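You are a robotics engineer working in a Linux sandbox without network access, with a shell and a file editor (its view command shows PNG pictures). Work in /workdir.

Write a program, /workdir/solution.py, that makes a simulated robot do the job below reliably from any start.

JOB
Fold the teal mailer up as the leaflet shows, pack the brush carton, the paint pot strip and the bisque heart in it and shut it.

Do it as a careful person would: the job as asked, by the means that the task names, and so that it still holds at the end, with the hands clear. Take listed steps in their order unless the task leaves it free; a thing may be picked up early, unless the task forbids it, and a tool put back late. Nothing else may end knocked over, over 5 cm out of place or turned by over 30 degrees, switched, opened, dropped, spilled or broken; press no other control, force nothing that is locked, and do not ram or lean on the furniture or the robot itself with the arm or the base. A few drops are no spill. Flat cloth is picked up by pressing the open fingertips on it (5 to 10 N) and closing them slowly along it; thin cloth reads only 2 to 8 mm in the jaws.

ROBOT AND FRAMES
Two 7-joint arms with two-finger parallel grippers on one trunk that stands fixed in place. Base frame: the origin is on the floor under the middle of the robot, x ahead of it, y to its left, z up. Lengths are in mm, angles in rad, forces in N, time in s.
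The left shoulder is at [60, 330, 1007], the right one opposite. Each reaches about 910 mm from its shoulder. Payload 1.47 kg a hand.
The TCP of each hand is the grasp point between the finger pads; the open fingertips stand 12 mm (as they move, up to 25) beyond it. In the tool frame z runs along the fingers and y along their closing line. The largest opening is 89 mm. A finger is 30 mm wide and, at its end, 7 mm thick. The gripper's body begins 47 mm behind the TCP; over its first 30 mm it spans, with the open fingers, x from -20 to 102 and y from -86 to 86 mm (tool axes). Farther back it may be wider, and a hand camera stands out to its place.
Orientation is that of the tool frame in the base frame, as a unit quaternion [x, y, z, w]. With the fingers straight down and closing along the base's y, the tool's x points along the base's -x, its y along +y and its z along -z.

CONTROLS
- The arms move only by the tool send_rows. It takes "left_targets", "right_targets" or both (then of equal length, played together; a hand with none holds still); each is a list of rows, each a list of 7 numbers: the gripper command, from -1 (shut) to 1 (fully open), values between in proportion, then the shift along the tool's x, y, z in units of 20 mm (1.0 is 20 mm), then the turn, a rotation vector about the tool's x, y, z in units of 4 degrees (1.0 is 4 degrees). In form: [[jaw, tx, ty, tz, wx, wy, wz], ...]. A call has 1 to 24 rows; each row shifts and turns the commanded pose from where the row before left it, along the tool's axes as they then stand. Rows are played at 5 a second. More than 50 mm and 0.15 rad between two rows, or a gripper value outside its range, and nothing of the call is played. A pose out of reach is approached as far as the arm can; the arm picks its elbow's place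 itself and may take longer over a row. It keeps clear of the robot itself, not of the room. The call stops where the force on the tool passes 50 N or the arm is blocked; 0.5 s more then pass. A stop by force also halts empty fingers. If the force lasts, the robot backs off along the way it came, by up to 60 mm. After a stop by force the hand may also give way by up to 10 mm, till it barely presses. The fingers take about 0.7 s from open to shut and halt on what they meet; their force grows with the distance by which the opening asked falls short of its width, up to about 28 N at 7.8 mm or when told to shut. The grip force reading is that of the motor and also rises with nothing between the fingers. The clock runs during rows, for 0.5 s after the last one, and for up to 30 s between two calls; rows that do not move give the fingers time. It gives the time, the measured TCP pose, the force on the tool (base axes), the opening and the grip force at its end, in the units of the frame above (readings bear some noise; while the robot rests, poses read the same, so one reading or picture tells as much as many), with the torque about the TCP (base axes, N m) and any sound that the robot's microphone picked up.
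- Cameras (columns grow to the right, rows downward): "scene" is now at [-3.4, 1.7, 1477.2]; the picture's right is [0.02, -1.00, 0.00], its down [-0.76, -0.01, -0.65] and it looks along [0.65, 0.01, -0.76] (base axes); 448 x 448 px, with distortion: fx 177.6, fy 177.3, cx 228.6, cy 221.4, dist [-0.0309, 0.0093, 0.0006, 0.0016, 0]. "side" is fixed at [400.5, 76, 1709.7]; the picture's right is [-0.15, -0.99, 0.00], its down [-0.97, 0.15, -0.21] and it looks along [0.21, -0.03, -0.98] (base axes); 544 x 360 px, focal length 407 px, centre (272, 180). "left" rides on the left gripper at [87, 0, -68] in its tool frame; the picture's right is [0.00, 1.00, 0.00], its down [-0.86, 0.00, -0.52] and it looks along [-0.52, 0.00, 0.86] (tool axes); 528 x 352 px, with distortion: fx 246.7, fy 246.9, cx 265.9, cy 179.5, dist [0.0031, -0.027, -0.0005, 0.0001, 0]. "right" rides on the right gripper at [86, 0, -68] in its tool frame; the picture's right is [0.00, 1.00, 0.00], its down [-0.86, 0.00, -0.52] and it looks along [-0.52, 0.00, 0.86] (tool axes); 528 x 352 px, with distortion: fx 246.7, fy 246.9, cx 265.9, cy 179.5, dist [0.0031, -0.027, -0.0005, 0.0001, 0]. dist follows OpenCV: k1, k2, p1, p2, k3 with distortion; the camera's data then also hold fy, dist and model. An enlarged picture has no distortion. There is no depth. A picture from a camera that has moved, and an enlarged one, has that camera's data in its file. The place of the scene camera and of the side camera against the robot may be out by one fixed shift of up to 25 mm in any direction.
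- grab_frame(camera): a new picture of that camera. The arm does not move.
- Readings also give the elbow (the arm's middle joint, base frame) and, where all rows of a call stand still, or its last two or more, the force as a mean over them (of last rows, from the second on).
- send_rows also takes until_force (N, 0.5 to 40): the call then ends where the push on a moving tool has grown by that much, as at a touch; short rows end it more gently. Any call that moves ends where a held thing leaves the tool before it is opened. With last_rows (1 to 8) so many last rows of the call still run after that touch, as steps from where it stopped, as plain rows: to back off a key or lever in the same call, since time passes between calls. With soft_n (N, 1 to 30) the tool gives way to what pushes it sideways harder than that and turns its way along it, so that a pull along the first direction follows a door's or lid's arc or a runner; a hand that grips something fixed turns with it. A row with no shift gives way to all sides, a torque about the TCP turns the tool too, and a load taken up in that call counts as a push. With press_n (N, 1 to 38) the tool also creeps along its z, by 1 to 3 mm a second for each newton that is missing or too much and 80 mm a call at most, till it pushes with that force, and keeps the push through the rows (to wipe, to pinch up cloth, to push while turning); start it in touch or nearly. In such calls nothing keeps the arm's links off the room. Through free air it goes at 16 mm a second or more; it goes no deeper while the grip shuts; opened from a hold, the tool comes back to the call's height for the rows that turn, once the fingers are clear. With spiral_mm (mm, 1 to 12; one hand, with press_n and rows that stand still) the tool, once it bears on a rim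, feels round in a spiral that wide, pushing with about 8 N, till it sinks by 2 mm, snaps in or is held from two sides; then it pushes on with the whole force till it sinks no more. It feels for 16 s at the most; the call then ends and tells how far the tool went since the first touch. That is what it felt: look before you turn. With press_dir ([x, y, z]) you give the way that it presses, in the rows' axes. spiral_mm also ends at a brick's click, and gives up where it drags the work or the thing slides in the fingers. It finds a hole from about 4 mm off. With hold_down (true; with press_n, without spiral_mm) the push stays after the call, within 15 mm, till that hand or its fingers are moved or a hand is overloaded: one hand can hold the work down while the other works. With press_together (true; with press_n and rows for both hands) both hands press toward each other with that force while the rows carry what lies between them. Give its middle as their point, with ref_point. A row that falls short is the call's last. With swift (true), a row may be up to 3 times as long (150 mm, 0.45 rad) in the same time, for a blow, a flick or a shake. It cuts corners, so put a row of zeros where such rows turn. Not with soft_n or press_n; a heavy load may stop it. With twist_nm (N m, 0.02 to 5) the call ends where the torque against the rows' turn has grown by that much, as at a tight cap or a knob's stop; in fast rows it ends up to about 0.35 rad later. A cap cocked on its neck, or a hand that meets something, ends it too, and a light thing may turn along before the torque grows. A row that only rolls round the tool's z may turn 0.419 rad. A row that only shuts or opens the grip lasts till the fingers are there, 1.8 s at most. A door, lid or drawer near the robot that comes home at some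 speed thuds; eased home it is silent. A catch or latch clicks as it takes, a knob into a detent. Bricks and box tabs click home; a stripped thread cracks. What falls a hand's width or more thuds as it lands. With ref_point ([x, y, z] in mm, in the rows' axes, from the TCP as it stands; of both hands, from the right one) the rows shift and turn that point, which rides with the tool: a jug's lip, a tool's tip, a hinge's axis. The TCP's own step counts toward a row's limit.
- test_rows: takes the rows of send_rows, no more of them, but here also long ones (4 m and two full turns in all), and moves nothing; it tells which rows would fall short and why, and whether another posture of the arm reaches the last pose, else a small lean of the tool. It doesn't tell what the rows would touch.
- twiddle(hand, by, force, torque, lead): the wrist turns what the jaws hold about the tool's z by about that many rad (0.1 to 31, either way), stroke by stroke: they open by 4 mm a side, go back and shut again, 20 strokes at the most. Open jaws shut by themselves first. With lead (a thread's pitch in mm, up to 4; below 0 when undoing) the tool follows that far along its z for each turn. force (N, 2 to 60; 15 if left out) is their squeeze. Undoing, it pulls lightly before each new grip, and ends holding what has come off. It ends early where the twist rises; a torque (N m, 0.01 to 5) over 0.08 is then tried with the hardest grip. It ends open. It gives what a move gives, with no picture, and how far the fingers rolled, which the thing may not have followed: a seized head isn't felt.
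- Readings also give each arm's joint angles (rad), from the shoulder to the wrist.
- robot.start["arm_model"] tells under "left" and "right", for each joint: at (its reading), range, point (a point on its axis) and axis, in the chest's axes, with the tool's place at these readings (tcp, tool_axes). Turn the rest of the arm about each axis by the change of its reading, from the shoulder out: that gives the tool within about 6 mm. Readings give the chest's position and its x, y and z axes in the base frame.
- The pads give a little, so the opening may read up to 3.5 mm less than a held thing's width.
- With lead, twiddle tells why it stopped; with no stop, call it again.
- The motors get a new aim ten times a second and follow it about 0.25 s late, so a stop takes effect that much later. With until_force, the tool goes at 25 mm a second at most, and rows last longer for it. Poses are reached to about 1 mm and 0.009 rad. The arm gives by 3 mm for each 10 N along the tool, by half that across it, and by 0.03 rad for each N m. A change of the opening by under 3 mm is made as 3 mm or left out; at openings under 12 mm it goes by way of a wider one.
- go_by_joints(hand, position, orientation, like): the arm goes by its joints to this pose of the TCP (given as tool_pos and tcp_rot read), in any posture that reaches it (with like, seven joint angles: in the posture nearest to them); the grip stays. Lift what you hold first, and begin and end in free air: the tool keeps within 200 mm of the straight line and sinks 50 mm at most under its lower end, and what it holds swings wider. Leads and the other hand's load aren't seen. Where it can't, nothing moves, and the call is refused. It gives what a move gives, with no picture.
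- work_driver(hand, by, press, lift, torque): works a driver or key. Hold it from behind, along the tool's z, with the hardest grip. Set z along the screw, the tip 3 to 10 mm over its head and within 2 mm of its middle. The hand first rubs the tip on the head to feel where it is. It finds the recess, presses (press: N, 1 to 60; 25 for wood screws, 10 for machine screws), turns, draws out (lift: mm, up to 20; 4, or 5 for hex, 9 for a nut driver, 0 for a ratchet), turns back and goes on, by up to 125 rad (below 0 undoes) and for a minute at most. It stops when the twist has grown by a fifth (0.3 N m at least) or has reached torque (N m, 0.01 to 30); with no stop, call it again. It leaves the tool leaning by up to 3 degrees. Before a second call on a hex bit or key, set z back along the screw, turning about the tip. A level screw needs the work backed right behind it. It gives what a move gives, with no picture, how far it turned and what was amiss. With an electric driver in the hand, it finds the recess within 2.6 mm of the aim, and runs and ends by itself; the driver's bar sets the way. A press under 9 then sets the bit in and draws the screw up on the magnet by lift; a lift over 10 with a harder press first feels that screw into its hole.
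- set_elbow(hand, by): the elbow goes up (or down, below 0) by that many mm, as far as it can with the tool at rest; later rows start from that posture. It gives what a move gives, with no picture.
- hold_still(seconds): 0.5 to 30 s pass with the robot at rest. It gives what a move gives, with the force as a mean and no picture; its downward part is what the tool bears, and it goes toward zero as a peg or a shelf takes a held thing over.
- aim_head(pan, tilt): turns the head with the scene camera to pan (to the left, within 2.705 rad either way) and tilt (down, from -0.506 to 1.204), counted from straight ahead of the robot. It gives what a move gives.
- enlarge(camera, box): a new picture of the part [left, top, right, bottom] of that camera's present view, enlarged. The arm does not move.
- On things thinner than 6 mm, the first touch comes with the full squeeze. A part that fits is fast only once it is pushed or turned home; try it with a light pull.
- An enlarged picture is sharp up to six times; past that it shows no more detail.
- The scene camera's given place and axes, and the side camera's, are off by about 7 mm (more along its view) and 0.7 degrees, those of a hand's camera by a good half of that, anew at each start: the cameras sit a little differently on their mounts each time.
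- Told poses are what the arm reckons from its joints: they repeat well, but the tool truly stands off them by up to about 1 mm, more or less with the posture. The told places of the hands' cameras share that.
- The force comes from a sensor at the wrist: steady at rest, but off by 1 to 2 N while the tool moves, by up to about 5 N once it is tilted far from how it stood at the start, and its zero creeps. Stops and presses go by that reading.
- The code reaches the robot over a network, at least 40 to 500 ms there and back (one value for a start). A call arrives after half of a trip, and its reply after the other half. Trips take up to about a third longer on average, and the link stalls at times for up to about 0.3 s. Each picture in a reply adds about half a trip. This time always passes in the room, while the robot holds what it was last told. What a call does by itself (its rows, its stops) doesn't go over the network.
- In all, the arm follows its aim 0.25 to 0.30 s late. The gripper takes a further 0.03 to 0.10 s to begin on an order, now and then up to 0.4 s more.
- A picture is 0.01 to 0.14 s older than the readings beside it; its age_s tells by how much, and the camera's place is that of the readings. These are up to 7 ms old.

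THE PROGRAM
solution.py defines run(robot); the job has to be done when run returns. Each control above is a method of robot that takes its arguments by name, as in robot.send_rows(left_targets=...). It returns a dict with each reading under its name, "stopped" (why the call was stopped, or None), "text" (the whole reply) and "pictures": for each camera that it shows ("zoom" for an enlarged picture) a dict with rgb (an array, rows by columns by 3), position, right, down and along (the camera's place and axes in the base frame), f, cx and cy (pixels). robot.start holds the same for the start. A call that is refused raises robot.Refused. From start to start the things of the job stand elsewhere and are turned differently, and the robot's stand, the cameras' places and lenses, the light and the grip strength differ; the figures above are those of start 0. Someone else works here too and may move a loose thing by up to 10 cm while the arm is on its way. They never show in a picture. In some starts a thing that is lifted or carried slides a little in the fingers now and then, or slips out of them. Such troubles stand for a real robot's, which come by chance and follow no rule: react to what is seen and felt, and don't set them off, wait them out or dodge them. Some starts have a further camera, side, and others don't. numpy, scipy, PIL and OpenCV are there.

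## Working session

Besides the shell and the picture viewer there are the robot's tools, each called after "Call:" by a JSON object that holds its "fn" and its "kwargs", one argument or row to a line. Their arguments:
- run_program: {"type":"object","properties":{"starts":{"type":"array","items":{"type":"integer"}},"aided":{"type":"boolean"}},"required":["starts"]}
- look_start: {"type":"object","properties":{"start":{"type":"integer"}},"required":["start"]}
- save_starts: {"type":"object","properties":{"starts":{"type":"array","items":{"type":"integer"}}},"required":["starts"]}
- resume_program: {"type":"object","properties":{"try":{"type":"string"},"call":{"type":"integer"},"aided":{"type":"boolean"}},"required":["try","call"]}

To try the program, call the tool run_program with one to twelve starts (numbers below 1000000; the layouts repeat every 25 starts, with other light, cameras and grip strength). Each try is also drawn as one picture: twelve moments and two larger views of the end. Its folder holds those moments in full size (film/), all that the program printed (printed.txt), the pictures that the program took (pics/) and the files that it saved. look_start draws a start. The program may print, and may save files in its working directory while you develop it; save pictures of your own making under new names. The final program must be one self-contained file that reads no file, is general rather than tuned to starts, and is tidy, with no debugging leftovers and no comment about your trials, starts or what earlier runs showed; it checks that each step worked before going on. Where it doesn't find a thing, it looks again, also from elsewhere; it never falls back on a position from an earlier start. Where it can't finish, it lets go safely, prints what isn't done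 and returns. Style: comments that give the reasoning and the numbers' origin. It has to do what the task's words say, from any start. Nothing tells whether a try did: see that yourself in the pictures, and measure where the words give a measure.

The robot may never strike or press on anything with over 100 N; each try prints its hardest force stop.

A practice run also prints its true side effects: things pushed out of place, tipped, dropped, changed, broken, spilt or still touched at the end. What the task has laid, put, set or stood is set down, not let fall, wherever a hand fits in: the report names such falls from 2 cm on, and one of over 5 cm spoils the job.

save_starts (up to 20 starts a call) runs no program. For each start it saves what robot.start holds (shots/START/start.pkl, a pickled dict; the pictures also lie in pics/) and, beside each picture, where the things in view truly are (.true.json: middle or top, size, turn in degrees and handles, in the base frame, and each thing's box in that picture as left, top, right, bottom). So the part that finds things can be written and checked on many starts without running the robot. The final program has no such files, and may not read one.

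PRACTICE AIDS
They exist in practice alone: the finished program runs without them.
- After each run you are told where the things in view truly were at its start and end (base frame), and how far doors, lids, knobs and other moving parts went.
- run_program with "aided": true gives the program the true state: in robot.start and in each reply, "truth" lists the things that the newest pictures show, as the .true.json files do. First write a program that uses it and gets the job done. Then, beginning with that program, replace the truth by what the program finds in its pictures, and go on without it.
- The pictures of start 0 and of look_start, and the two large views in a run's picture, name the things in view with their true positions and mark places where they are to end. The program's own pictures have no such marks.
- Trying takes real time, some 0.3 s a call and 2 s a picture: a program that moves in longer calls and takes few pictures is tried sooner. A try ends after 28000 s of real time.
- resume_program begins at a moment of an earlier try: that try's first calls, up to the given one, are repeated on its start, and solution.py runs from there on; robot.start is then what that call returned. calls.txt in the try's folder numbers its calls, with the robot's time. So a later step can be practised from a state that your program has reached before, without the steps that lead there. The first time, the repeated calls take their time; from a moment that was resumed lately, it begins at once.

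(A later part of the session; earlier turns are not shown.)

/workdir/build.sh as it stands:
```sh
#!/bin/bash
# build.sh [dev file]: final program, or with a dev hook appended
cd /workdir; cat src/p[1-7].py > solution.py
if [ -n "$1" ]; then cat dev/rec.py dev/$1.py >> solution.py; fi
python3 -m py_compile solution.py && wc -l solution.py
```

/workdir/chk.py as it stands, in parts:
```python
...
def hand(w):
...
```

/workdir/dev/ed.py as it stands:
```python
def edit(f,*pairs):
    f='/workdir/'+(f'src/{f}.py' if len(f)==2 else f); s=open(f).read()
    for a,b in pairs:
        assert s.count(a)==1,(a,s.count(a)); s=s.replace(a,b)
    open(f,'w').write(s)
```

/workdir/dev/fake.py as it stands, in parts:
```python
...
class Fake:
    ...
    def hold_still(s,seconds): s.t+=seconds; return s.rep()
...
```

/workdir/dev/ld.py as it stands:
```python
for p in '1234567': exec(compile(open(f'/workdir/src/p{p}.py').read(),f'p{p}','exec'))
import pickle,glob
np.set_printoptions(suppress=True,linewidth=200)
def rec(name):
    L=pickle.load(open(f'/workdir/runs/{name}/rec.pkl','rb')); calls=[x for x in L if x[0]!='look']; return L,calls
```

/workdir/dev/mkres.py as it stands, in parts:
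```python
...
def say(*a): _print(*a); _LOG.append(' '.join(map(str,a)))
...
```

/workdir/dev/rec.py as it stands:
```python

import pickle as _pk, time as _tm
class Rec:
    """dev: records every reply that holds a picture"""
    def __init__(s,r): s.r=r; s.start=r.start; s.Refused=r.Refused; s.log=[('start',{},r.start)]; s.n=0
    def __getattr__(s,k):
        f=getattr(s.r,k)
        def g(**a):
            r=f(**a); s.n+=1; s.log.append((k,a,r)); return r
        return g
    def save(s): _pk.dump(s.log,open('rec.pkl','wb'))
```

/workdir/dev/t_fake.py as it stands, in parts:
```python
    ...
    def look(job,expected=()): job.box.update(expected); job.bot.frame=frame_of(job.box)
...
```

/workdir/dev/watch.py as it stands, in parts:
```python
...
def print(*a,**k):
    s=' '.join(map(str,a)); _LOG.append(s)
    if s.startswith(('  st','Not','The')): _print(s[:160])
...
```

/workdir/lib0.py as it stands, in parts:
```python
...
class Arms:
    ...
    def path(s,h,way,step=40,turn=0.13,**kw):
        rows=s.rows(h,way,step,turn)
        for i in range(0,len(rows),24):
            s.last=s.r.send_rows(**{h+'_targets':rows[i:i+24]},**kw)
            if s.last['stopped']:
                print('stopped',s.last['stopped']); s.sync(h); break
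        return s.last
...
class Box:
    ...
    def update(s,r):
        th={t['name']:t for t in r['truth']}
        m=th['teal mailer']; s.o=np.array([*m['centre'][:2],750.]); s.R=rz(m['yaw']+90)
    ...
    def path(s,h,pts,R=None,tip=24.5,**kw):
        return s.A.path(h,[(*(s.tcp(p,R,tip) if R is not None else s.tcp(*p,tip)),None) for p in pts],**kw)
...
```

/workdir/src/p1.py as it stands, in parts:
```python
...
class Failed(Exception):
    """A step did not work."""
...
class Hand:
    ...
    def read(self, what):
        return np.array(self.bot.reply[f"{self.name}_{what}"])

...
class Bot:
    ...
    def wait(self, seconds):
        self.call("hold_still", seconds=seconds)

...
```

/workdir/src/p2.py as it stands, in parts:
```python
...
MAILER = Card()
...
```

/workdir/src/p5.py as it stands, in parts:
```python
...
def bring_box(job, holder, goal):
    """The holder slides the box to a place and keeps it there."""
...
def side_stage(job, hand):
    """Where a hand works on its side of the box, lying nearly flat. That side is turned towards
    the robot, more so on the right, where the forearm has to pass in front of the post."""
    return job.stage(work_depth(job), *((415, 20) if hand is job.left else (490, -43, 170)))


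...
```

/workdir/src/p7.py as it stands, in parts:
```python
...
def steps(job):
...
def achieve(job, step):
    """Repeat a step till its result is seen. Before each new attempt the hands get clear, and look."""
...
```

```bash
cd /workdir && python3 - <<'E'
exec(open('/workdir/dev/ld.py').read())
L,C=rec('065_start106')
for i in range(150,206):
    k,a,r=C[i]
    if 'right_grip_width' not in r: continue
    print(i,k,[round(x[0],4) for x in a.get('right_targets',[])][-7:],r['right_grip_width'],r['right_gripper_force'],r['stopped'])
L,C=rec('068_start214')
for i,(k,a,r) in enumerate(C):
    if 'left_grip_width' not in r: continue
    print(i,k,r['time'],[round(x[0],4) for x in a.get('left_targets',[])][-7:],r['left_grip_width'],r['left_gripper_force'],r.get('stopped'))
print(C[0][2]['text'] if 'text' in C[0][2] else C[0][2].keys())
E
sed -n '/^class Hand/,$p' src/p1.py
```

```text
150 go_by_joints [] 0.0 20.9 None
151 go_by_joints [] 0.0 20.0 None
152 go_by_joints [] 0.0 20.4 None
153 send_rows [] 0.0 20.5 None
157 send_rows [-1.0, -1.0, -1.0, -1.0] 0.0 20.5 None
158 go_by_joints [] 0.0 19.8 None
159 go_by_joints [] 0.0 20.0 None
160 go_by_joints [] 0.0 20.4 None
161 send_rows [-0.5946, -0.1892] 36.0 0.0 None
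162 send_rows [-0.1892] 36.0 0.0 None
163 send_rows [-0.1892, -0.1892, -0.1892] 36.0 0.0 None
164 send_rows [-0.3919, -0.5946, -0.7973, -1.0] 2.8 11.5 None
165 send_rows [] 2.8 11.9 None
166 send_rows [-1.0, -1.0, -1.0, -1.0, -1.0, -1.0, -1.0] 2.8 11.8 None
167 go_by_joints [] 2.8 11.8 None
168 send_rows [] 2.8 11.8 None
172 send_rows [] 2.8 12.2 None
173 go_by_joints [] 2.8 11.5 None
174 go_by_joints [] 2.8 11.6 None
175 send_rows [] 2.8 11.7 None
176 send_rows [] 2.8 11.7 None
177 send_rows [] 2.8 11.8 None
178 send_rows [] 3.2 11.3 None
179 hold_still [] 3.2 11.5 None
180 send_rows [] 2.8 12.2 None
181 send_rows [] 2.8 11.5 None
185 send_rows [] 2.8 12.2 None
186 send_rows [] 2.8 11.8 None
187 send_rows [] 3.2 12.2 None
188 send_rows [] 3.2 12.1 None
189 send_rows [] 3.2 11.8 None
190 send_rows [] 3.2 12.1 None
191 send_rows [] 3.2 12.3 None
192 hold_still [] 3.2 11.4 None
193 send_rows [] 3.2 11.5 None
194 send_rows [] 2.8 11.9 None
195 send_rows [] 2.8 12.0 None
199 send_rows [] 2.8 12.0 None
200 go_by_joints [] 2.8 11.7 None
201 go_by_joints [] 2.8 12.2 None
202 send_rows [] 2.8 11.6 None
203 send_rows [-0.3243] 30.0 0.1 None
204 send_rows [-0.3243, -0.3243, -0.3243, -0.3243, -0.3243, -0.3243] 30.0 0.0 None
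205 go_by_joints [] 30.0 0.0 None
0 start 432.6 [] 2.7 2.7 None
5 send_rows 435.4 [] 2.7 2.4 None
6 go_by_joints 436.7 [] 2.7 2.9 None
7 go_by_joints 438.1 [] 2.7 3.0 None
8 go_by_joints 439.4 [] 2.7 3.2 None
9 go_by_joints 440.7 [] 2.7 3.1 None
10 send_rows 441.5 [] 2.7 3.0 None
11 send_rows 442.3 [] 2.7 3.5 None
12 send_rows 445.2 [] 2.7 3.0 None
13 send_rows 446.4 [] 3.2 2.3 None
17 send_rows 448.5 [-1.0, -1.0, -1.0, -1.0, -1.0] 3.2 3.1 None
21 send_rows 450.8 [] 2.7 25.4 None
25 send_rows 453.4 [-1.0, -1.0, -1.0, -1.0, -1.0, -1.0, -1.0] 2.7 24.7 None
time: 432.6
left_tool_pos: [562.5, 230.4, 788.4]
left_tcp_rot: [0.892, 0.388, -0.213, 0.094]
left_force: [0.8, -0.7, -0.1]
left_wrist_torque: [0.09, 0.07, -0.06]
left_grip_width: 2.7
left_gripper_force: 2.7
left_joint angles: [-0.778, 0.958, 1.044, 1.738, -0.445, 1.161, 1.206]
left_elbow: [273.0, 477.0, 1154.1]
right_tool_pos: [443.5, 59.2, 798.8]
right_tcp_rot: [0.758, 0.337, 0.51, -0.229]
right_force: [-0.2, -0.5, 0.4]
right_wrist_torque: [-0.04, 0.01, 0.02]
right_grip_width: 0.0
right_gripper_force: 21.0
right_joint angles: [0.003, 1.082, 0.798, 2.445, -0.037, -1.257, -0.756]
right_elbow: [336.0, -291.0, 1112.1]
right joints allow a turn about the tool's z of: [5.061, -4.887]
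chest position: [0.1, -0.0, 1006.9]
chest axes: [[1.0, 0.0, 0.0], [0.0, 1.0, 0.0], [0.0, 0.0, 1.0]]
head pan, tilt: [0.075, 0.824]
class Hand:
    """One gripper. It takes and tells poses in its own version of bot.frame."""

    def __init__(self, bot, name):
        self.bot, self.name = bot, name
        self.side = 1 if name == "left" else -1
        self.arm = Arm(bot.reply, name)
        self.holds = None  # what it is meant to have in its jaws
        self.presses = False  # whether it holds the mailer down
        self.aim = Pose(spin=180, w=OPEN)  # the commanded pose, in the base frame
        self.sync()

    def read(self, what):
        return np.array(self.bot.reply[f"{self.name}_{what}"])

    @property
    def width(self):
        return float(self.read("grip_width"))

    @property
    def other(self):
        return self.bot.right if self.side > 0 else self.bot.left

    def to_own(self, pose):
        return mirrored(self.bot.frame.pose_to_local(pose), self.side)

    def to_base(self, pose, after=None):
        """An own pose in the base frame; its gaps are filled from `after`, or the present aim."""
        kept = self.to_own(after or self.aim)
        pose = [old if new is None else new for new, old in zip(pose, kept)]
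        return self.bot.frame.pose_to_base(mirrored(pose, self.side))

    def measured(self, w):
        """The measured pose in the base frame, for an opening w."""
        axes = Rotation.from_quat(self.read("tcp_rot")).as_matrix()
        return Pose(*(self.read("tool_pos") + axes[:, 2] * tip_length(w)), *attitude(axes, self.aim.spin), w)

    @property
    def pose(self):
        return self.to_own(self.aim)

    @property
    def true_pose(self):
        return self.to_own(self.measured(self.width))

    def sync(self):
        self.aim = self.measured(self.aim.w)

    def go(self, *way, **options):
        return self.bot.move({self: way}, **options)

    def jump(self, joints, aim):
        """Go by joints to a base-frame pose."""
        tcp, axes = tool_place(aim)
        self.bot.call("go_by_joints", hand=self.name, position=tcp.tolist(),
                      orientation=Rotation.from_matrix(axes).as_quat().tolist(), like=joints.tolist())
        self.aim = aim

    def fly(self, pose, swivel=EASY_SWIVEL):
        """Go by joints, in the everyday posture, to a high pose, or as near to it as is in easy reach."""
        aim = self.to_base(pose)
        for _ in range(30):
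            joints = self.arm.posture(aim, swivel)
            if joints is not None and joints[Arm.ELBOW] > 0.95:  # the elbow stays well bent
                with suppress(Failed):  # where the robot finds no way, it may to the next place
                    return self.jump(joints, aim)
            x, y = aim[:2] + 15 * unit(self.arm.shoulder[:2] - aim[:2])
            aim = aim._replace(x=x, y=y)
        raise Failed(f"the {self.name} hand cannot get over its work")

    def steer(self, swivel, pose=Pose()):
        """Go straight to a pose in free air, or stay, and end in the everyday posture with that swivel.
        Rows let the elbow drift, and some strokes need it in a certain place to keep off the joints'
        limits. A move by joints bows out by 25 mm for 0.55 rad, so this goes in shorter steps."""
        goal = self.to_base(pose)
        start, end = self.read("joint angles"), self.arm.posture(goal, swivel)
        if end is not None and np.abs(end - start).max() > 0.1:
            count = int(np.abs(end - start)[:6].max() / 0.5) + 2
            poses = np.linspace(self.aim, goal._replace(w=self.aim.w), count)
            for joints, between in zip(np.linspace(start, end, count)[1:], map(Pose._make, poses[1:])):
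                joints = self.arm.solve(joints, between)
                if joints is not None:
                    self.jump(joints, between)
        self.go(self.to_own(goal))

    def press_on(self, pose, force=28):
        """Come down on the pose from above and keep pressing there while the other hand works."""
        self.go(pose._replace(z=pose.z + 12))
        self.go(Pose(z=pose.z - 12), step=3, until_force=15)
        down = tool_axes(*self.aim[3:6]).T @ -Z
        self.bot.call("send_rows", **{self.name + "_targets": [row(self.aim, self.aim)] * 5},
                      press_n=force, press_dir=down.tolist(), hold_down=True)
        self.sync()
        self.presses = True

    def lift_off(self):
        """End a press. The arm's aim lies some 20 mm below the tool then, so it must rise by more."""
        self.presses = False
        self.go(Pose(z=self.pose.z + 34), step=12)
        self.sync()

    def set_down(self):
        """Lower the thing in the jaws till it stands, and open them by 5 mm a side."""
        self.go(Pose(z=-4), step=2.5, until_force=4)
        self.holds = None
        self.go(opened(self.pose, min(OPEN, self.width + 10)), step=OPEN)

    def balls(self):
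        """Balls (x, y, z, radius) that cover the arm and the gripper as they stand."""
        tcp, axes = tool_place(self.measured(self.width))
        points = self.arm.forward(self.read("joint angles"))[2]
        chain = [points[Arm.SHOULDER], points[Arm.ELBOW], points[Arm.WRIST], tcp - 250 * axes[:, 2]]
        links = np.vstack([np.linspace(a, b, 7) for a, b in zip(chain, chain[1:])])
        gripper = gripper_balls(self.width)
        return np.vstack([np.c_[links, np.full(len(links), ARM_RADIUS)],
                          np.c_[gripper[:, :3] @ axes.T + tcp, gripper[:, 3]]])


@cache
def gripper_balls(w):
    """Balls that cover the gripper, in the tool frame. Its sizes are those of the robot's
    description: fingers 30 wide, knuckles out to 86, the body from 47 behind the TCP."""
    tip, knuckle = tip_length(w), 45 + 27 * np.sin(np.pi / 2 * w / OPEN)
    balls = [(0, y, z, 46) for y in (-26, 26) for z in range(-95, -160, -25)]  # body
    balls += [(0, 0, z, 54) for z in range(-175, -280, -25)]  # wrist
    balls += [(88, 0, -68, 28), (108, 0, -100, 36), (72, 0, -135, 32)]  # camera and its bracket
    for s in (1, -1):
        base = (0, s * (w / 2 + 8), tip - 52, 22)
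        balls += [(x, s * (w / 2 + 6), z, 15) for x in (-7, 7) for z in np.linspace(tip - 5, tip - 45, 5)]
        balls += list(np.linspace(base, (0, s * knuckle, -62, 24), 3)) + [(0, s * 35, -65, 32)]
    return np.array(balls, float)


def row(start, end):
    """The row of send_rows that leads from one base-frame pose to the next."""
    (p0, axes0), (p1, axes1) = tool_place(start), tool_place(end)
    turn = np.degrees(Rotation.from_matrix(axes0.T @ axes1).as_rotvec())
    return np.r_[np.clip(2 * end[6] / OPEN - 1, -1, 1), axes0.T @ (p1 - p0) / 20, turn / 4].tolist()


class Bot:
    """The robot: its latest readings, its two hands and the frame that they work in."""

    def __init__(self, robot):
        self.robot, self.reply = robot, robot.start
        self.frame = Frame(0, 0, 0, 0)
        self.left, self.right = Hand(self, "left"), Hand(self, "right")
        self.hands = (self.left, self.right)
        self.clicks = 0

    def call(self, control, **arguments):
        try:
            reply = getattr(self.robot, control)(**arguments)
        except self.robot.Refused as refusal:
            raise Failed(f"the robot refused {control}: {refusal}") from refusal
        self.reply = {**self.reply, **reply}  # pictures come without readings
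        self.clicks += bool(re.search("heard.*click", reply["text"]))
        return reply

    def wait(self, seconds):
        self.call("hold_still", seconds=seconds)

    def both(self, *way, **options):
        """Both hands go the same way, as mirror images."""
        return self.move({hand: way for hand in self.hands}, **options)

    def move(self, ways, step=35, turn=8, **options):
        """Take hands through their lists of poses, side by side, by at most `step` mm and `turn`
        degrees a row. Tells whether a touch that was asked for (until_force) ended the move."""
        goals = {hand: [hand.aim] for hand in ways}
        for poses in itertools.zip_longest(*ways.values(), fillvalue=Pose()):
            for hand, pose in zip(ways, poses):
                goals[hand].append(hand.to_base(pose, after=goals[hand][-1]))
        legs = np.array(list(goals.values()), float).swapaxes(0, 1)[1:]  # leg, hand, pose
        for _ in range(6):
            stop, legs = self.play(list(ways), legs, step, turn, options)
            if not stop:
                return False
            if "as was asked" in stop:
                return True
            # Card that slides through the open jaws is reported like a lost grip; that is no fault.
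            if "left the tool" not in stop or any(hand.holds for hand in ways):
                break
        raise Failed(stop)

    def sweep(self, frame, hands, **options):
        """Move the frame to a new place, with hands riding on it."""
        count = int(abs(frame.yaw - self.frame.yaw) / 5) + 1  # arcs, not chords, or two hands would squeeze
        frames = [Frame(*between) for between in np.linspace(self.frame, frame, count + 1)[1:]]
        self.move({hand: [hand.to_own(between.pose_to_base(mirrored(hand.pose, hand.side))) for between in frames]
                   for hand in hands}, **options)
        self.frame = frame

    def play(self, hands, legs, step, turn, options):
        """Send the rows for the legs. Gives the reason of a stop, if any, and the legs left."""
        track, leg_of_row = [np.array([hand.aim for hand in hands])], []
        for number, leg in enumerate(legs):
            need = max(max(np.linalg.norm(d[:3]) / step, abs(d[6]) / max(step, 3),
                           (abs(d[3]) + np.hypot(*d[4:6])) / turn) for d in leg - track[-1])
            count = max(1, int(np.ceil(need - 1e-6)))
            track += list(np.linspace(track[-1], leg, count + 1)[1:])
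            leg_of_row += [number] * count
        for first in range(0, len(leg_of_row), 24):  # a call takes 24 rows at most
            part = np.array(track[first:first + 25]).swapaxes(0, 1)
            rows = {hand.name + "_targets": list(map(row, poses, poses[1:])) for hand, poses in zip(hands, part)}
            stop = self.call("send_rows", **rows, **options)["stopped"]
            if stop:
                found = re.search(r"row (\d+)", stop)
                done = min(int(found[1]) if found else 1, part.shape[1] - 1)
                for hand, poses in zip(hands, part):
                    hand.aim = Pose(*poses[done])
                    hand.sync()  # a stop makes the measured pose the commanded one
                return stop, legs[leg_of_row[first + done - 1]:]
            for hand, poses in zip(hands, part):
                hand.aim = Pose(*poses[-1])
        for hand in hands:
            miss = np.linalg.norm(tool_place(hand.aim)[0] - hand.read("tool_pos"))
            if miss > 1.5 and np.linalg.norm(hand.read("force")) < 2 and "press_n" not in options:
                hand.sync()  # nothing pushes it aside, so this is where the arm's own aim lies
                if miss > 30:
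                    raise Failed(f"the {hand.name} hand fell {miss:.0f} mm short")
        return None, legs[:0]
```

```bash
cd /workdir && python3 - <<'E'
exec(open('/workdir/dev/ld.py').read())
import glob,os
# jaw readings at the pinch of the rolled wall: the hold_still(0.5) that follows a low, upright pose
for d in sorted(glob.glob('/workdir/runs/0[56][5-9]_*')):
    n=os.path.basename(d)
    try: L,C=rec(n)
    except Exception as e: continue
    out=[]
    for i,(k,a,r) in enumerate(C):
        if k=='hold_still' and a['seconds']==0.5:
            p=C[i-1][1]
            for s in('left','right'):
                if f'{s}_targets' in p:
                    ax=Rotation.from_quat(r[f'{s}_tcp_rot']).as_matrix()
                    if ax[2,2]<-0.99 and r[f'{s}_tool_pos'][2]<800 and p[f'{s}_targets'][-1][0]==-1 and r[f'{s}_grip_width']<24: out.append(r[f'{s}_grip_width'])
    print(n[:3],n[9:],out[:3],end='; ')
E
```

```text
055 2 [9.5]; 056 26 [9.2, 9.2]; 056 29 [9.5, 9.2]; 056 31 [9.5, 9.2]; 056 34 [9.2, 9.7]; 056 36 [9.3, 9.3]; 056 38 [9.6, 9.3]; 056 39 [9.2, 9.2]; 056 40 [9.2, 9.2]; 056 41 [9.1, 9.1]; 056 42 [9.3, 9.6]; 056 44 [9.1, 9.1]; 056 45 [9.7, 9.2]; 057 29 []; 058 50 [9.4, 9.1]; 058 53 []; 058 54 []; 058 56 []; 058 57 [9.7, 9.1]; 058 60 [9.3, 14.4]; 058 64 [9.3, 9.6, 9.3]; 058 65 []; 058 67 []; 058 68 [9.5, 9.2]; 058 69 [9.2, 9.2]; 058 72 []; 059 75 [9.6, 9.2]; 059 78 [9.1, 9.1]; 059 79 [9.7, 9.2]; 059 81 []; 059 86 [9.6, 9.6]; 059 89 [9.6, 9.1]; 059 90 [9.2, 9.2]; 059 91 [9.2, 9.2]; 059 92 [9.1, 9.1]; 059 93 [9.2, 9.2]; 059 94 [9.2, 9.2]; 059 97 []; 065 100 [9.6, 9.2]; 065 102 [9.8, 9.4]; 065 103 [9.1, 9.1]; 065 106 [9.6, 9.2]; 065 107 [9.4, 9.7]; 065 108 [9.6, 9.3]; 065 113 [9.4, 9.7]; 065 116 [9.6, 9.2]; 065 117 [9.2, 15.1]; 065 118 [9.2, 9.2]; 065 121 [9.2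, 9.2]; 065 122 [9.7, 9.2]; 067 214 [9.2, 9.2]; 068 214 []; 
```

```bash
cd /workdir && python3 - <<'E'
import sys
sys.path.insert(0,'/workdir/dev'); from ed import edit
edit('p5',("""    hand.bot.wait(0.5)
    rocks = 0
    while hand.width > 12:  # more than three layers of card: the tab is stuck on the floor
""","""    hand.bot.wait(0.5)
    if hand.width < 7.5:  # outer wall, ears and inner wall are three layers of card
        raise Failed(f"the side wall is not in the jaws; they read {hand.width:.1f} mm")
    rocks = 0
    while hand.width > 12:  # more than those: the tab is stuck on the floor
"""),
("""        job.latched.discard(hand)
    bring_box(job, hand.other, side_stage(job, hand))
""","""        job.latched.discard(hand)
    if job.box[wall] < 25:  # a wall that had stood up would have sprung back less, so it can't be rolled
        job.box.update({top: 0, inner: 0})
    bring_box(job, hand.other, side_stage(job, hand))
"""))
E
cat > /tmp/exp.py <<'E'
def exp(job):
    job.left.holds=MAILER; job.left.aim=job.left.aim._replace(w=0)
    job.box.update({'right wall':0,'right top':0,'right inner':0})
    job.look(); say(_LOG[-1])
    for step in steps(job):
        if step.what.startswith('roll'):
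            n=len(_LOG); ok=achieve(job,step)
            for l in _LOG[n:]: _print(l[:200])
            say(step.what,ok)
E
python3 dev/mkres.py 067_start214 244 /tmp/exp.py
```

```text
ok 285330
```

Call:
{"fn": "resume_program", "kwargs": {
  "try": "runs/066_start214",
  "call": 244,
  "aided": true
}}

```text
start 214: the program ran to its end; ended at 651 s after 153 calls; force stops 0; side effects: kit box front is still touched; picture: runs/069_start214/film.png
truly, at the start (base frame, mm): teal mailer middle [601.0, 33.0, 751.0], turned -65.0 degrees; brush carton middle [701.0, -282.0, 758.0], turned -93.0 degrees; teal mailer inside top [605.0, 35.0, 753.0], turned -65.0 degrees; paint pot strip middle [633.0, 297.0, 758.0], turned 5.0 degrees; bisque heart middle [573.0, -199.0, 758.0], turned 149.0 degrees; teal mailer left inner wall middle [529.0, 192.0, 751.0], turned to -0.0 degrees (shut 90.0, open 0.0); teal mailer left wall top middle [541.0, 164.0, 751.0], turned to -0.0 degrees (shut 90.0, open 0.0); teal mailer left outer wall middle [555.0, 135.0, 751.0], turned to -0.0 degrees (shut 90.0, open 0.0); teal mailer right front ear middle [577.0, -87.0, 751.0], turned to -0.0 degrees (shut 90.0, open 0.0); teal mailer left front ear middle [494.0, 93.0, 751.0], turned to -0.0 degrees (shut 90.0, open 0.0); teal mailer left back ear middle [626.0, 154.0, 751.0], turned to 0.0 degrees (shut 90.0, open 0.0); teal mailer right inner wall middle [674.0, -126.0, 751.0], turned to -0.0 degrees (shut 90.0, open 0.0); teal mailer right wall top middle [661.0, -98.0, 751.0], turned to -0.0 degrees (shut 90.0, open 0.0); teal mailer right outer wall middle [648.0, -69.0, 751.0], turned to -0.0 degrees (shut 90.0, open 0.0); teal mailer front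 wall middle [534.0, 2.0, 751.0], turned to 0.0 degrees (shut 90.0, open 0.0); teal mailer left lid wing middle [696.0, 178.0, 751.0], turned to 0.0 degrees (shut 90.0, open 0.0)
truly, at the end (base frame, mm): teal mailer middle [569.0, 91.0, 752.0], turned -70.0 degrees; brush carton middle [701.0, -282.0, 758.0], turned -93.0 degrees; teal mailer inside top [573.0, 92.0, 753.0], turned -70.0 degrees; paint pot strip middle [485.0, -267.0, 758.0], turned 0.0 degrees; bisque heart middle [573.0, -199.0, 758.0], turned 149.0 degrees; teal mailer front wall middle [526.0, 75.0, 780.0], turned to 90.1 degrees (shut 90.0, open 0.0); teal mailer right front ear middle [572.0, 7.0, 778.0], turned to 89.4 degrees (shut 90.0, open 0.0); teal mailer right inner wall middle [595.0, 19.0, 781.0], turned to 90.9 degrees (shut 90.0, open 0.0); teal mailer right outer wall middle [597.0, 12.0, 780.0], turned to 89.5 degrees (shut 90.0, open 0.0); teal mailer right wall top middle [596.0, 15.0, 809.0], turned to 88.4 degrees (shut 90.0, open 0.0); teal mailer right back ear middle [621.0, 24.0, 779.0], turned to 89.4 degrees (shut 90.0, open 0.0); teal mailer back wall middle [612.0, 106.0, 780.0], turned to 89.4 degrees (shut 90.0, open 0.0); teal mailer left lid wing middle [583.0, 194.0, 852.0], turned to -0.0 degrees (shut 90.0, open 0.0); teal mailer lid middle [614.0, 107.0, 852.0], turned to -2.1 degrees (shut 90.0, open 0.0); teal mailer left front ear middle [517.0, 157.0, 778.0], turned to 90.0 degrees (shut 90.0, open 0.0); teal mailer right lid wing middle [646.0, 20.0, 852.0], turned to 0.0 degrees (shut 90.0, open 0.0)
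truly, parts that move: teal mailer left inner wall turns from 90 (shut) to 0 (open) degrees: -0 at the start, -0 to 108.8 on the way, 91.2 at the end; teal mailer left wall top turns from 90 (shut) to 0 (open) degrees: -0 at the start, -0 to 98.5 on the way, 88 at the end; teal mailer left outer wall turns from 90 (shut) to 0 (open) degrees: -0 at the start, -0 to 90.6 on the way, 89.5 at the end; teal mailer right front ear turns from 90 (shut) to 0 (open) degrees: -0 at the start, -0 to 93.1 on the way, 89.4 at the end; teal mailer left front ear turns from 90 (shut) to 0 (open) degrees: -0 at the start, -0 to 96.3 on the way, 90 at the end; teal mailer left back ear turns from 90 (shut) to 0 (open) degrees: 0 at the start, 0 to 94.5 on the way, 90 at the end; teal mailer right inner wall turns from 90 (shut) to 0 (open) degrees: -0 at the start, -0 to 109.4 on the way, 90.9 at the end; teal mailer right wall top turns from 90 (shut) to 0 (open) degrees: -0 at the start, -0 to 88.7 on the way, 88.4 at the end
    [4 t=433] (571,173,-42.0) err(-0.7,-0.8,1.0) F=90/89 B=84/82 lfe=99/96 lbe=96/94 rfe=90/93 rbe=90/95 mf ([0.92], 1.2)
  starting over, as the side wall is not in the jaws; they read 2.7 mm
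  starting over, as the side wall is not in the jaws; they read 2.7 mm
    [39 t=489] (572,170,-43.7) err(-0.1,-1.4,0.3) F=81/81 B=81 lfe=99/96 lbe=96 rfe=90/90 rbe=90/91 rw=-17/1 rt=57/0 ri=57/0 mf ([1.21], 2.0)
    [52 t=508] (569,172,-42.5) err(-1.3,-1.0,0.5) F=91/90 B=81/80 lfe=99/96 lbe=96/94 rfe=90/90 rbe=90/91 mf ([0.51], 1.2)
    [87 t=560] (569,172,-42.4) err(-1.4,-1.3,0.6) F=91/90 B=88/88 lfe=99/96 lbe=96/94 rfe=90/89 rbe=90 rw=93 rt=90 ri=90/91 mf ([0.56], 1.5)
roll the right wall over True
    [95 t=570] (571,92,20.9) err(-0.1,0.1,0.9) F=90/90 B=90/88 lfe=99/96 lbe=96/94 rfe=90/89 rbe=90 rw=93 rt=90/89 ri=90/91 mf ([0.49], 1.0)
    [104 t=582] (571,92,20.4) err(0.5,0.1,0.4) F=90 B=90 lfe=99/96 lbe=96/94 rfe=90/89 rbe=90 rw=93/90 rt=90/89 ri=90/91 mf ([0.32], 0.9)
    [118 t=598] (568,91,20.2) err(-0.3,0.2,0.2) F=90/90 B=89/89 lfe=99/96 lbe=96 rfe=90/89 rbe=90/89 rw=93/90 rt=90/88 ri=90/91 mf ([0.39], 0.8)
    [153 t=651] (568,91,19.9) err(-0.6,-0.1,-0.1) F=90/90 B=90/89 lfe=90/90 lbe=90 lw=90 lt=90 li=90 rfe=90/89 rbe=90/89 rw=93/90 rt=90/88 ri=90/91 mf ([0.57], 0.8)
roll the left wall over True
```

```bash
cd /workdir; ./build.sh watch
```

```text
2125 solution.py
```

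Call:
{"fn": "run_program", "kwargs": {
  "starts": [300,302,303,306,307,308,313,316,317,318,322,323],
  "aided": true
}}

```text
start 300: the program ran to its end; ended at 1074 s after 616 calls; force stops 0; side effects: none; picture: runs/070_start300/film.png
truly, at the start (base frame, mm): teal mailer middle [628.0, 79.0, 752.0], turned -111.0 degrees; brush carton middle [520.0, -159.0, 758.0], turned -104.0 degrees; teal mailer inside top [632.0, 78.0, 753.0], turned -111.0 degrees; paint pot strip middle [764.0, 312.0, 758.0], turned 158.0 degrees; bisque heart middle [699.0, -155.0, 758.0], turned 151.0 degrees; teal mailer left front ear middle [596.0, 198.0, 751.0], turned to -0.0 degrees (shut 90.0, open 0.0); teal mailer front wall middle [560.0, 105.0, 751.0], turned to 0.0 degrees (shut 90.0, open 0.0); teal mailer right front ear middle [525.0, 12.0, 751.0], turned to 0.0 degrees (shut 90.0, open 0.0); drying fan plug middle [565.0, -372.0, 865.0], turned 0.0 degrees; teal mailer left outer wall middle [668.0, 184.0, 752.0], turned to 0.0 degrees (shut 90.0, open 0.0); teal mailer right inner wall middle [566.0, -84.0, 752.0], turned to -0.0 degrees (shut 90.0, open 0.0); teal mailer left wall top middle [680.0, 214.0, 752.0], turned to 0.0 degrees (shut 90.0, open 0.0); teal mailer right wall top middle [577.0, -55.0, 752.0], turned to -0.0 degrees (shut 90.0, open 0.0); teal mailer left inner wall middle [690.0, 242.0, 752.0], turned to 0.0 degrees (shut 90.0, open 0.0); teal mailer right outer wall middle [589.0, -26.0, 752.0], turned to 0.0 degrees (shut 90.0, open 0.0); teal mailer left back ear middle [731.0, 146.0, 752.0], turned to 0.0 degrees (shut 90.0, open 0.0)
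truly, at the end (base frame, mm): teal mailer middle [598.0, 175.0, 751.0], turned -89.0 degrees; brush carton middle [585.0, 174.0, 761.0], turned 91.0 degrees; teal mailer inside top [602.0, 175.0, 753.0], turned -89.0 degrees; paint pot strip middle [621.0, 175.0, 761.0], turned 90.0 degrees; bisque heart middle [603.0, 174.0, 777.0], turned -179.0 degrees; teal mailer left wall top middle [596.0, 255.0, 808.0], turned to 92.3 degrees (shut 90.0, open 0.0); teal mailer right wall top middle [599.0, 94.0, 808.0], turned to 92.3 degrees (shut 90.0, open 0.0); teal mailer left outer wall middle [596.0, 258.0, 780.0], turned to 89.5 degrees (shut 90.0, open 0.0); teal mailer right outer wall middle [600.0, 91.0, 780.0], turned to 89.5 degrees (shut 90.0, open 0.0); teal mailer left front ear middle [570.0, 254.0, 779.0], turned to 89.4 degrees (shut 90.0, open 0.0); teal mailer right front ear middle [573.0, 94.0, 779.0], turned to 89.3 degrees (shut 90.0, open 0.0); teal mailer left inner wall middle [596.0, 251.0, 781.0], turned to 86.9 degrees (shut 90.0, open 0.0); teal mailer left lid wing middle [598.0, 245.0, 786.0], turned to 93.7 degrees (shut 90.0, open 0.0); teal mailer right inner wall middle [599.0, 98.0, 781.0], turned to 87.0 degrees (shut 90.0, open 0.0); teal mailer left back ear middle [621.0, 255.0, 778.0], turned to 89.4 degrees (shut 90.0, open 0.0); teal mailer right lid wing middle [601.0, 102.0, 786.0], turned to 89.1 degrees (shut 90.0, open 0.0)
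truly, parts that move: teal mailer left front ear turns from 90 (shut) to 0 (open) degrees: -0 at the start, -5.1 to 169.2 on the way, 89.4 at the end; teal mailer front wall turns from 90 (shut) to 0 (open) degrees: 0 at the start, -1.9 to 137.2 on the way, 89.2 at the end; teal mailer right front ear turns from 90 (shut) to 0 (open) degrees: 0 at the start, -5.1 to 164.1 on the way, 89.3 at the end; teal mailer left outer wall turns from 90 (shut) to 0 (open) degrees: 0 at the start, -0.4 to 90.6 on the way, 89.5 at the end; teal mailer right inner wall turns from 90 (shut) to 0 (open) degrees: -0 at the start, -0 to 109.6 on the way, 87 at the end; teal mailer left wall top turns from 90 (shut) to 0 (open) degrees: 0 at the start, 0 to 99.1 on the way, 92.3 at the end; teal mailer right wall top turns from 90 (shut) to 0 (open) degrees: -0 at the start, -0 to 92.3 on the way, 92.3 at the end; teal mailer left inner wall turns from 90 (shut) to 0 (open) degrees: 0 at the start, 0 to 109.5 on the way, 86.9 at the end
The mailer is folded, packed and shut.

start 302: the program ran to its end; ended at 1048 s after 624 calls; force stops 0; side effects: none; picture: runs/070_start302/film.png
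truly, at the start (base frame, mm): teal mailer middle [592.0, 64.0, 751.0], turned -75.0 degrees; brush carton middle [790.0, -256.0, 758.0], turned -161.0 degrees; teal mailer inside top [596.0, 65.0, 753.0], turned -75.0 degrees; paint pot strip middle [741.0, 358.0, 758.0], turned 46.0 degrees; bisque heart middle [547.0, -150.0, 758.0], turned 60.0 degrees; teal mailer left front ear middle [496.0, 141.0, 751.0], turned to -0.0 degrees (shut 90.0, open 0.0); teal mailer left inner wall middle [546.0, 233.0, 751.0], turned to -0.0 degrees (shut 90.0, open 0.0); teal mailer left wall top middle [554.0, 203.0, 751.0], turned to -0.0 degrees (shut 90.0, open 0.0); teal mailer left outer wall middle [563.0, 173.0, 751.0], turned to -0.0 degrees (shut 90.0, open 0.0); teal mailer right front ear middle [548.0, -51.0, 751.0], turned to -0.0 degrees (shut 90.0, open 0.0); teal mailer front wall middle [521.0, 45.0, 751.0], turned to 0.0 degrees (shut 90.0, open 0.0); teal mailer right inner wall middle [638.0, -104.0, 751.0], turned to -0.0 degrees (shut 90.0, open 0.0); teal mailer right wall top middle [630.0, -74.0, 751.0], turned to -0.0 degrees (shut 90.0, open 0.0); teal mailer right outer wall middle [621.0, -44.0, 751.0], turned to -0.0 degrees (shut 90.0, open 0.0); teal mailer left back ear middle [636.0, 179.0, 751.0], turned to 0.0 degrees (shut 90.0, open 0.0); teal mailer back wall middle [664.0, 84.0, 751.0], turned to -0.0 degrees (shut 90.0, open 0.0)
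truly, at the end (base frame, mm): teal mailer middle [599.0, 187.0, 751.0], turned -90.0 degrees; brush carton middle [587.0, 185.0, 761.0], turned -90.0 degrees; teal mailer inside top [603.0, 187.0, 753.0], turned -90.0 degrees; paint pot strip middle [622.0, 186.0, 761.0], turned 90.0 degrees; bisque heart middle [606.0, 186.0, 777.0], turned 180.0 degrees; teal mailer left wall top middle [599.0, 267.0, 808.0], turned to 93.0 degrees (shut 90.0, open 0.0); teal mailer right wall top middle [598.0, 107.0, 808.0], turned to 92.0 degrees (shut 90.0, open 0.0); teal mailer left outer wall middle [599.0, 270.0, 780.0], turned to 89.5 degrees (shut 90.0, open 0.0); teal mailer left front ear middle [572.0, 267.0, 779.0], turned to 89.4 degrees (shut 90.0, open 0.0); teal mailer left inner wall middle [599.0, 263.0, 780.0], turned to 86.3 degrees (shut 90.0, open 0.0); teal mailer right outer wall middle [598.0, 103.0, 780.0], turned to 89.5 degrees (shut 90.0, open 0.0); teal mailer left lid wing middle [600.0, 257.0, 786.0], turned to 94.5 degrees (shut 90.0, open 0.0); teal mailer right front ear middle [572.0, 107.0, 779.0], turned to 89.4 degrees (shut 90.0, open 0.0); teal mailer left back ear middle [624.0, 267.0, 778.0], turned to 89.4 degrees (shut 90.0, open 0.0); teal mailer right inner wall middle [598.0, 110.0, 781.0], turned to 87.2 degrees (shut 90.0, open 0.0); teal mailer right lid wing middle [600.0, 114.0, 786.0], turned to 89.2 degrees (shut 90.0, open 0.0)
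truly, parts that move: teal mailer left front ear turns from 90 (shut) to 0 (open) degrees: -0 at the start, -5.7 to 167.7 on the way, 89.4 at the end; teal mailer left inner wall turns from 90 (shut) to 0 (open) degrees: -0 at the start, -0 to 109.2 on the way, 86.3 at the end; teal mailer left wall top turns from 90 (shut) to 0 (open) degrees: -0 at the start, -0 to 99.2 on the way, 93 at the end; teal mailer left outer wall turns from 90 (shut) to 0 (open) degrees: -0 at the start, -0.1 to 90.6 on the way, 89.5 at the end; teal mailer right front ear turns from 90 (shut) to 0 (open) degrees: -0 at the start, -5.7 to 167.4 on the way, 89.4 at the end; teal mailer front wall turns from 90 (shut) to 0 (open) degrees: 0 at the start, -1.7 to 137.5 on the way, 89.2 at the end; teal mailer right inner wall turns from 90 (shut) to 0 (open) degrees: -0 at the start, -0 to 110.1 on the way, 87.2 at the end; teal mailer right wall top turns from 90 (shut) to 0 (open) degrees: -0 at the start, -0 to 92 on the way, 92 at the end
  starting over, as the right hand fell 30 mm short
The mailer is folded, packed and shut.

start 303: the program ran to its end; ended at 945 s after 597 calls; force stops 0; side effects: none; picture: runs/070_start303/film.png
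truly, at the start (base frame, mm): teal mailer middle [505.0, 60.0, 751.0], turned -92.0 degrees; brush carton middle [744.0, -162.0, 758.0], turned -123.0 degrees; teal mailer inside top [509.0, 60.0, 753.0], turned -92.0 degrees; paint pot strip middle [551.0, 357.0, 758.0], turned 63.0 degrees; bisque heart middle [542.0, -198.0, 758.0], turned 140.0 degrees; drying fan plug middle [515.0, -322.0, 865.0], turned 0.0 degrees; teal mailer left front ear middle [436.0, 162.0, 751.0], turned to -0.0 degrees (shut 90.0, open 0.0); teal mailer left outer wall middle [509.0, 172.0, 751.0], turned to -0.0 degrees (shut 90.0, open 0.0); teal mailer left wall top middle [510.0, 204.0, 751.0], turned to -0.0 degrees (shut 90.0, open 0.0); teal mailer left inner wall middle [512.0, 235.0, 751.0], turned to -0.0 degrees (shut 90.0, open 0.0); teal mailer right inner wall middle [498.0, -115.0, 751.0], turned to -0.0 degrees (shut 90.0, open 0.0); teal mailer front wall middle [431.0, 63.0, 751.0], turned to -0.0 degrees (shut 90.0, open 0.0); teal mailer right wall top middle [499.0, -84.0, 751.0], turned to -0.0 degrees (shut 90.0, open 0.0); teal mailer right front ear middle [429.0, -36.0, 751.0], turned to -0.0 degrees (shut 90.0, open 0.0); teal mailer left back ear middle [581.0, 157.0, 751.0], turned to 0.0 degrees (shut 90.0, open 0.0); teal mailer right outer wall middle [501.0, -52.0, 751.0], turned to -0.0 degrees (shut 90.0, open 0.0)
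truly, at the end (base frame, mm): teal mailer middle [573.0, 229.0, 751.0], turned -89.0 degrees; brush carton middle [564.0, 229.0, 761.0], turned -90.0 degrees; teal mailer inside top [577.0, 229.0, 753.0], turned -89.0 degrees; paint pot strip middle [599.0, 228.0, 761.0], turned 91.0 degrees; bisque heart middle [581.0, 234.0, 777.0], turned -135.0 degrees; teal mailer left wall top middle [572.0, 309.0, 809.0], turned to 89.7 degrees (shut 90.0, open 0.0); teal mailer right wall top middle [575.0, 149.0, 808.0], turned to 94.1 degrees (shut 90.0, open 0.0); teal mailer left outer wall middle [571.0, 313.0, 780.0], turned to 89.5 degrees (shut 90.0, open 0.0); teal mailer right outer wall middle [575.0, 146.0, 780.0], turned to 89.5 degrees (shut 90.0, open 0.0); teal mailer right front ear middle [549.0, 149.0, 779.0], turned to 89.4 degrees (shut 90.0, open 0.0); teal mailer left front ear middle [545.0, 309.0, 779.0], turned to 89.4 degrees (shut 90.0, open 0.0); teal mailer left inner wall middle [572.0, 306.0, 781.0], turned to 89.6 degrees (shut 90.0, open 0.0); teal mailer right inner wall middle [575.0, 153.0, 780.0], turned to 85.2 degrees (shut 90.0, open 0.0); teal mailer left lid wing middle [574.0, 300.0, 786.0], turned to 92.6 degrees (shut 90.0, open 0.0); teal mailer right lid wing middle [577.0, 157.0, 786.0], turned to 89.0 degrees (shut 90.0, open 0.0); teal mailer left back ear middle [597.0, 310.0, 778.0], turned to 89.4 degrees (shut 90.0, open 0.0)
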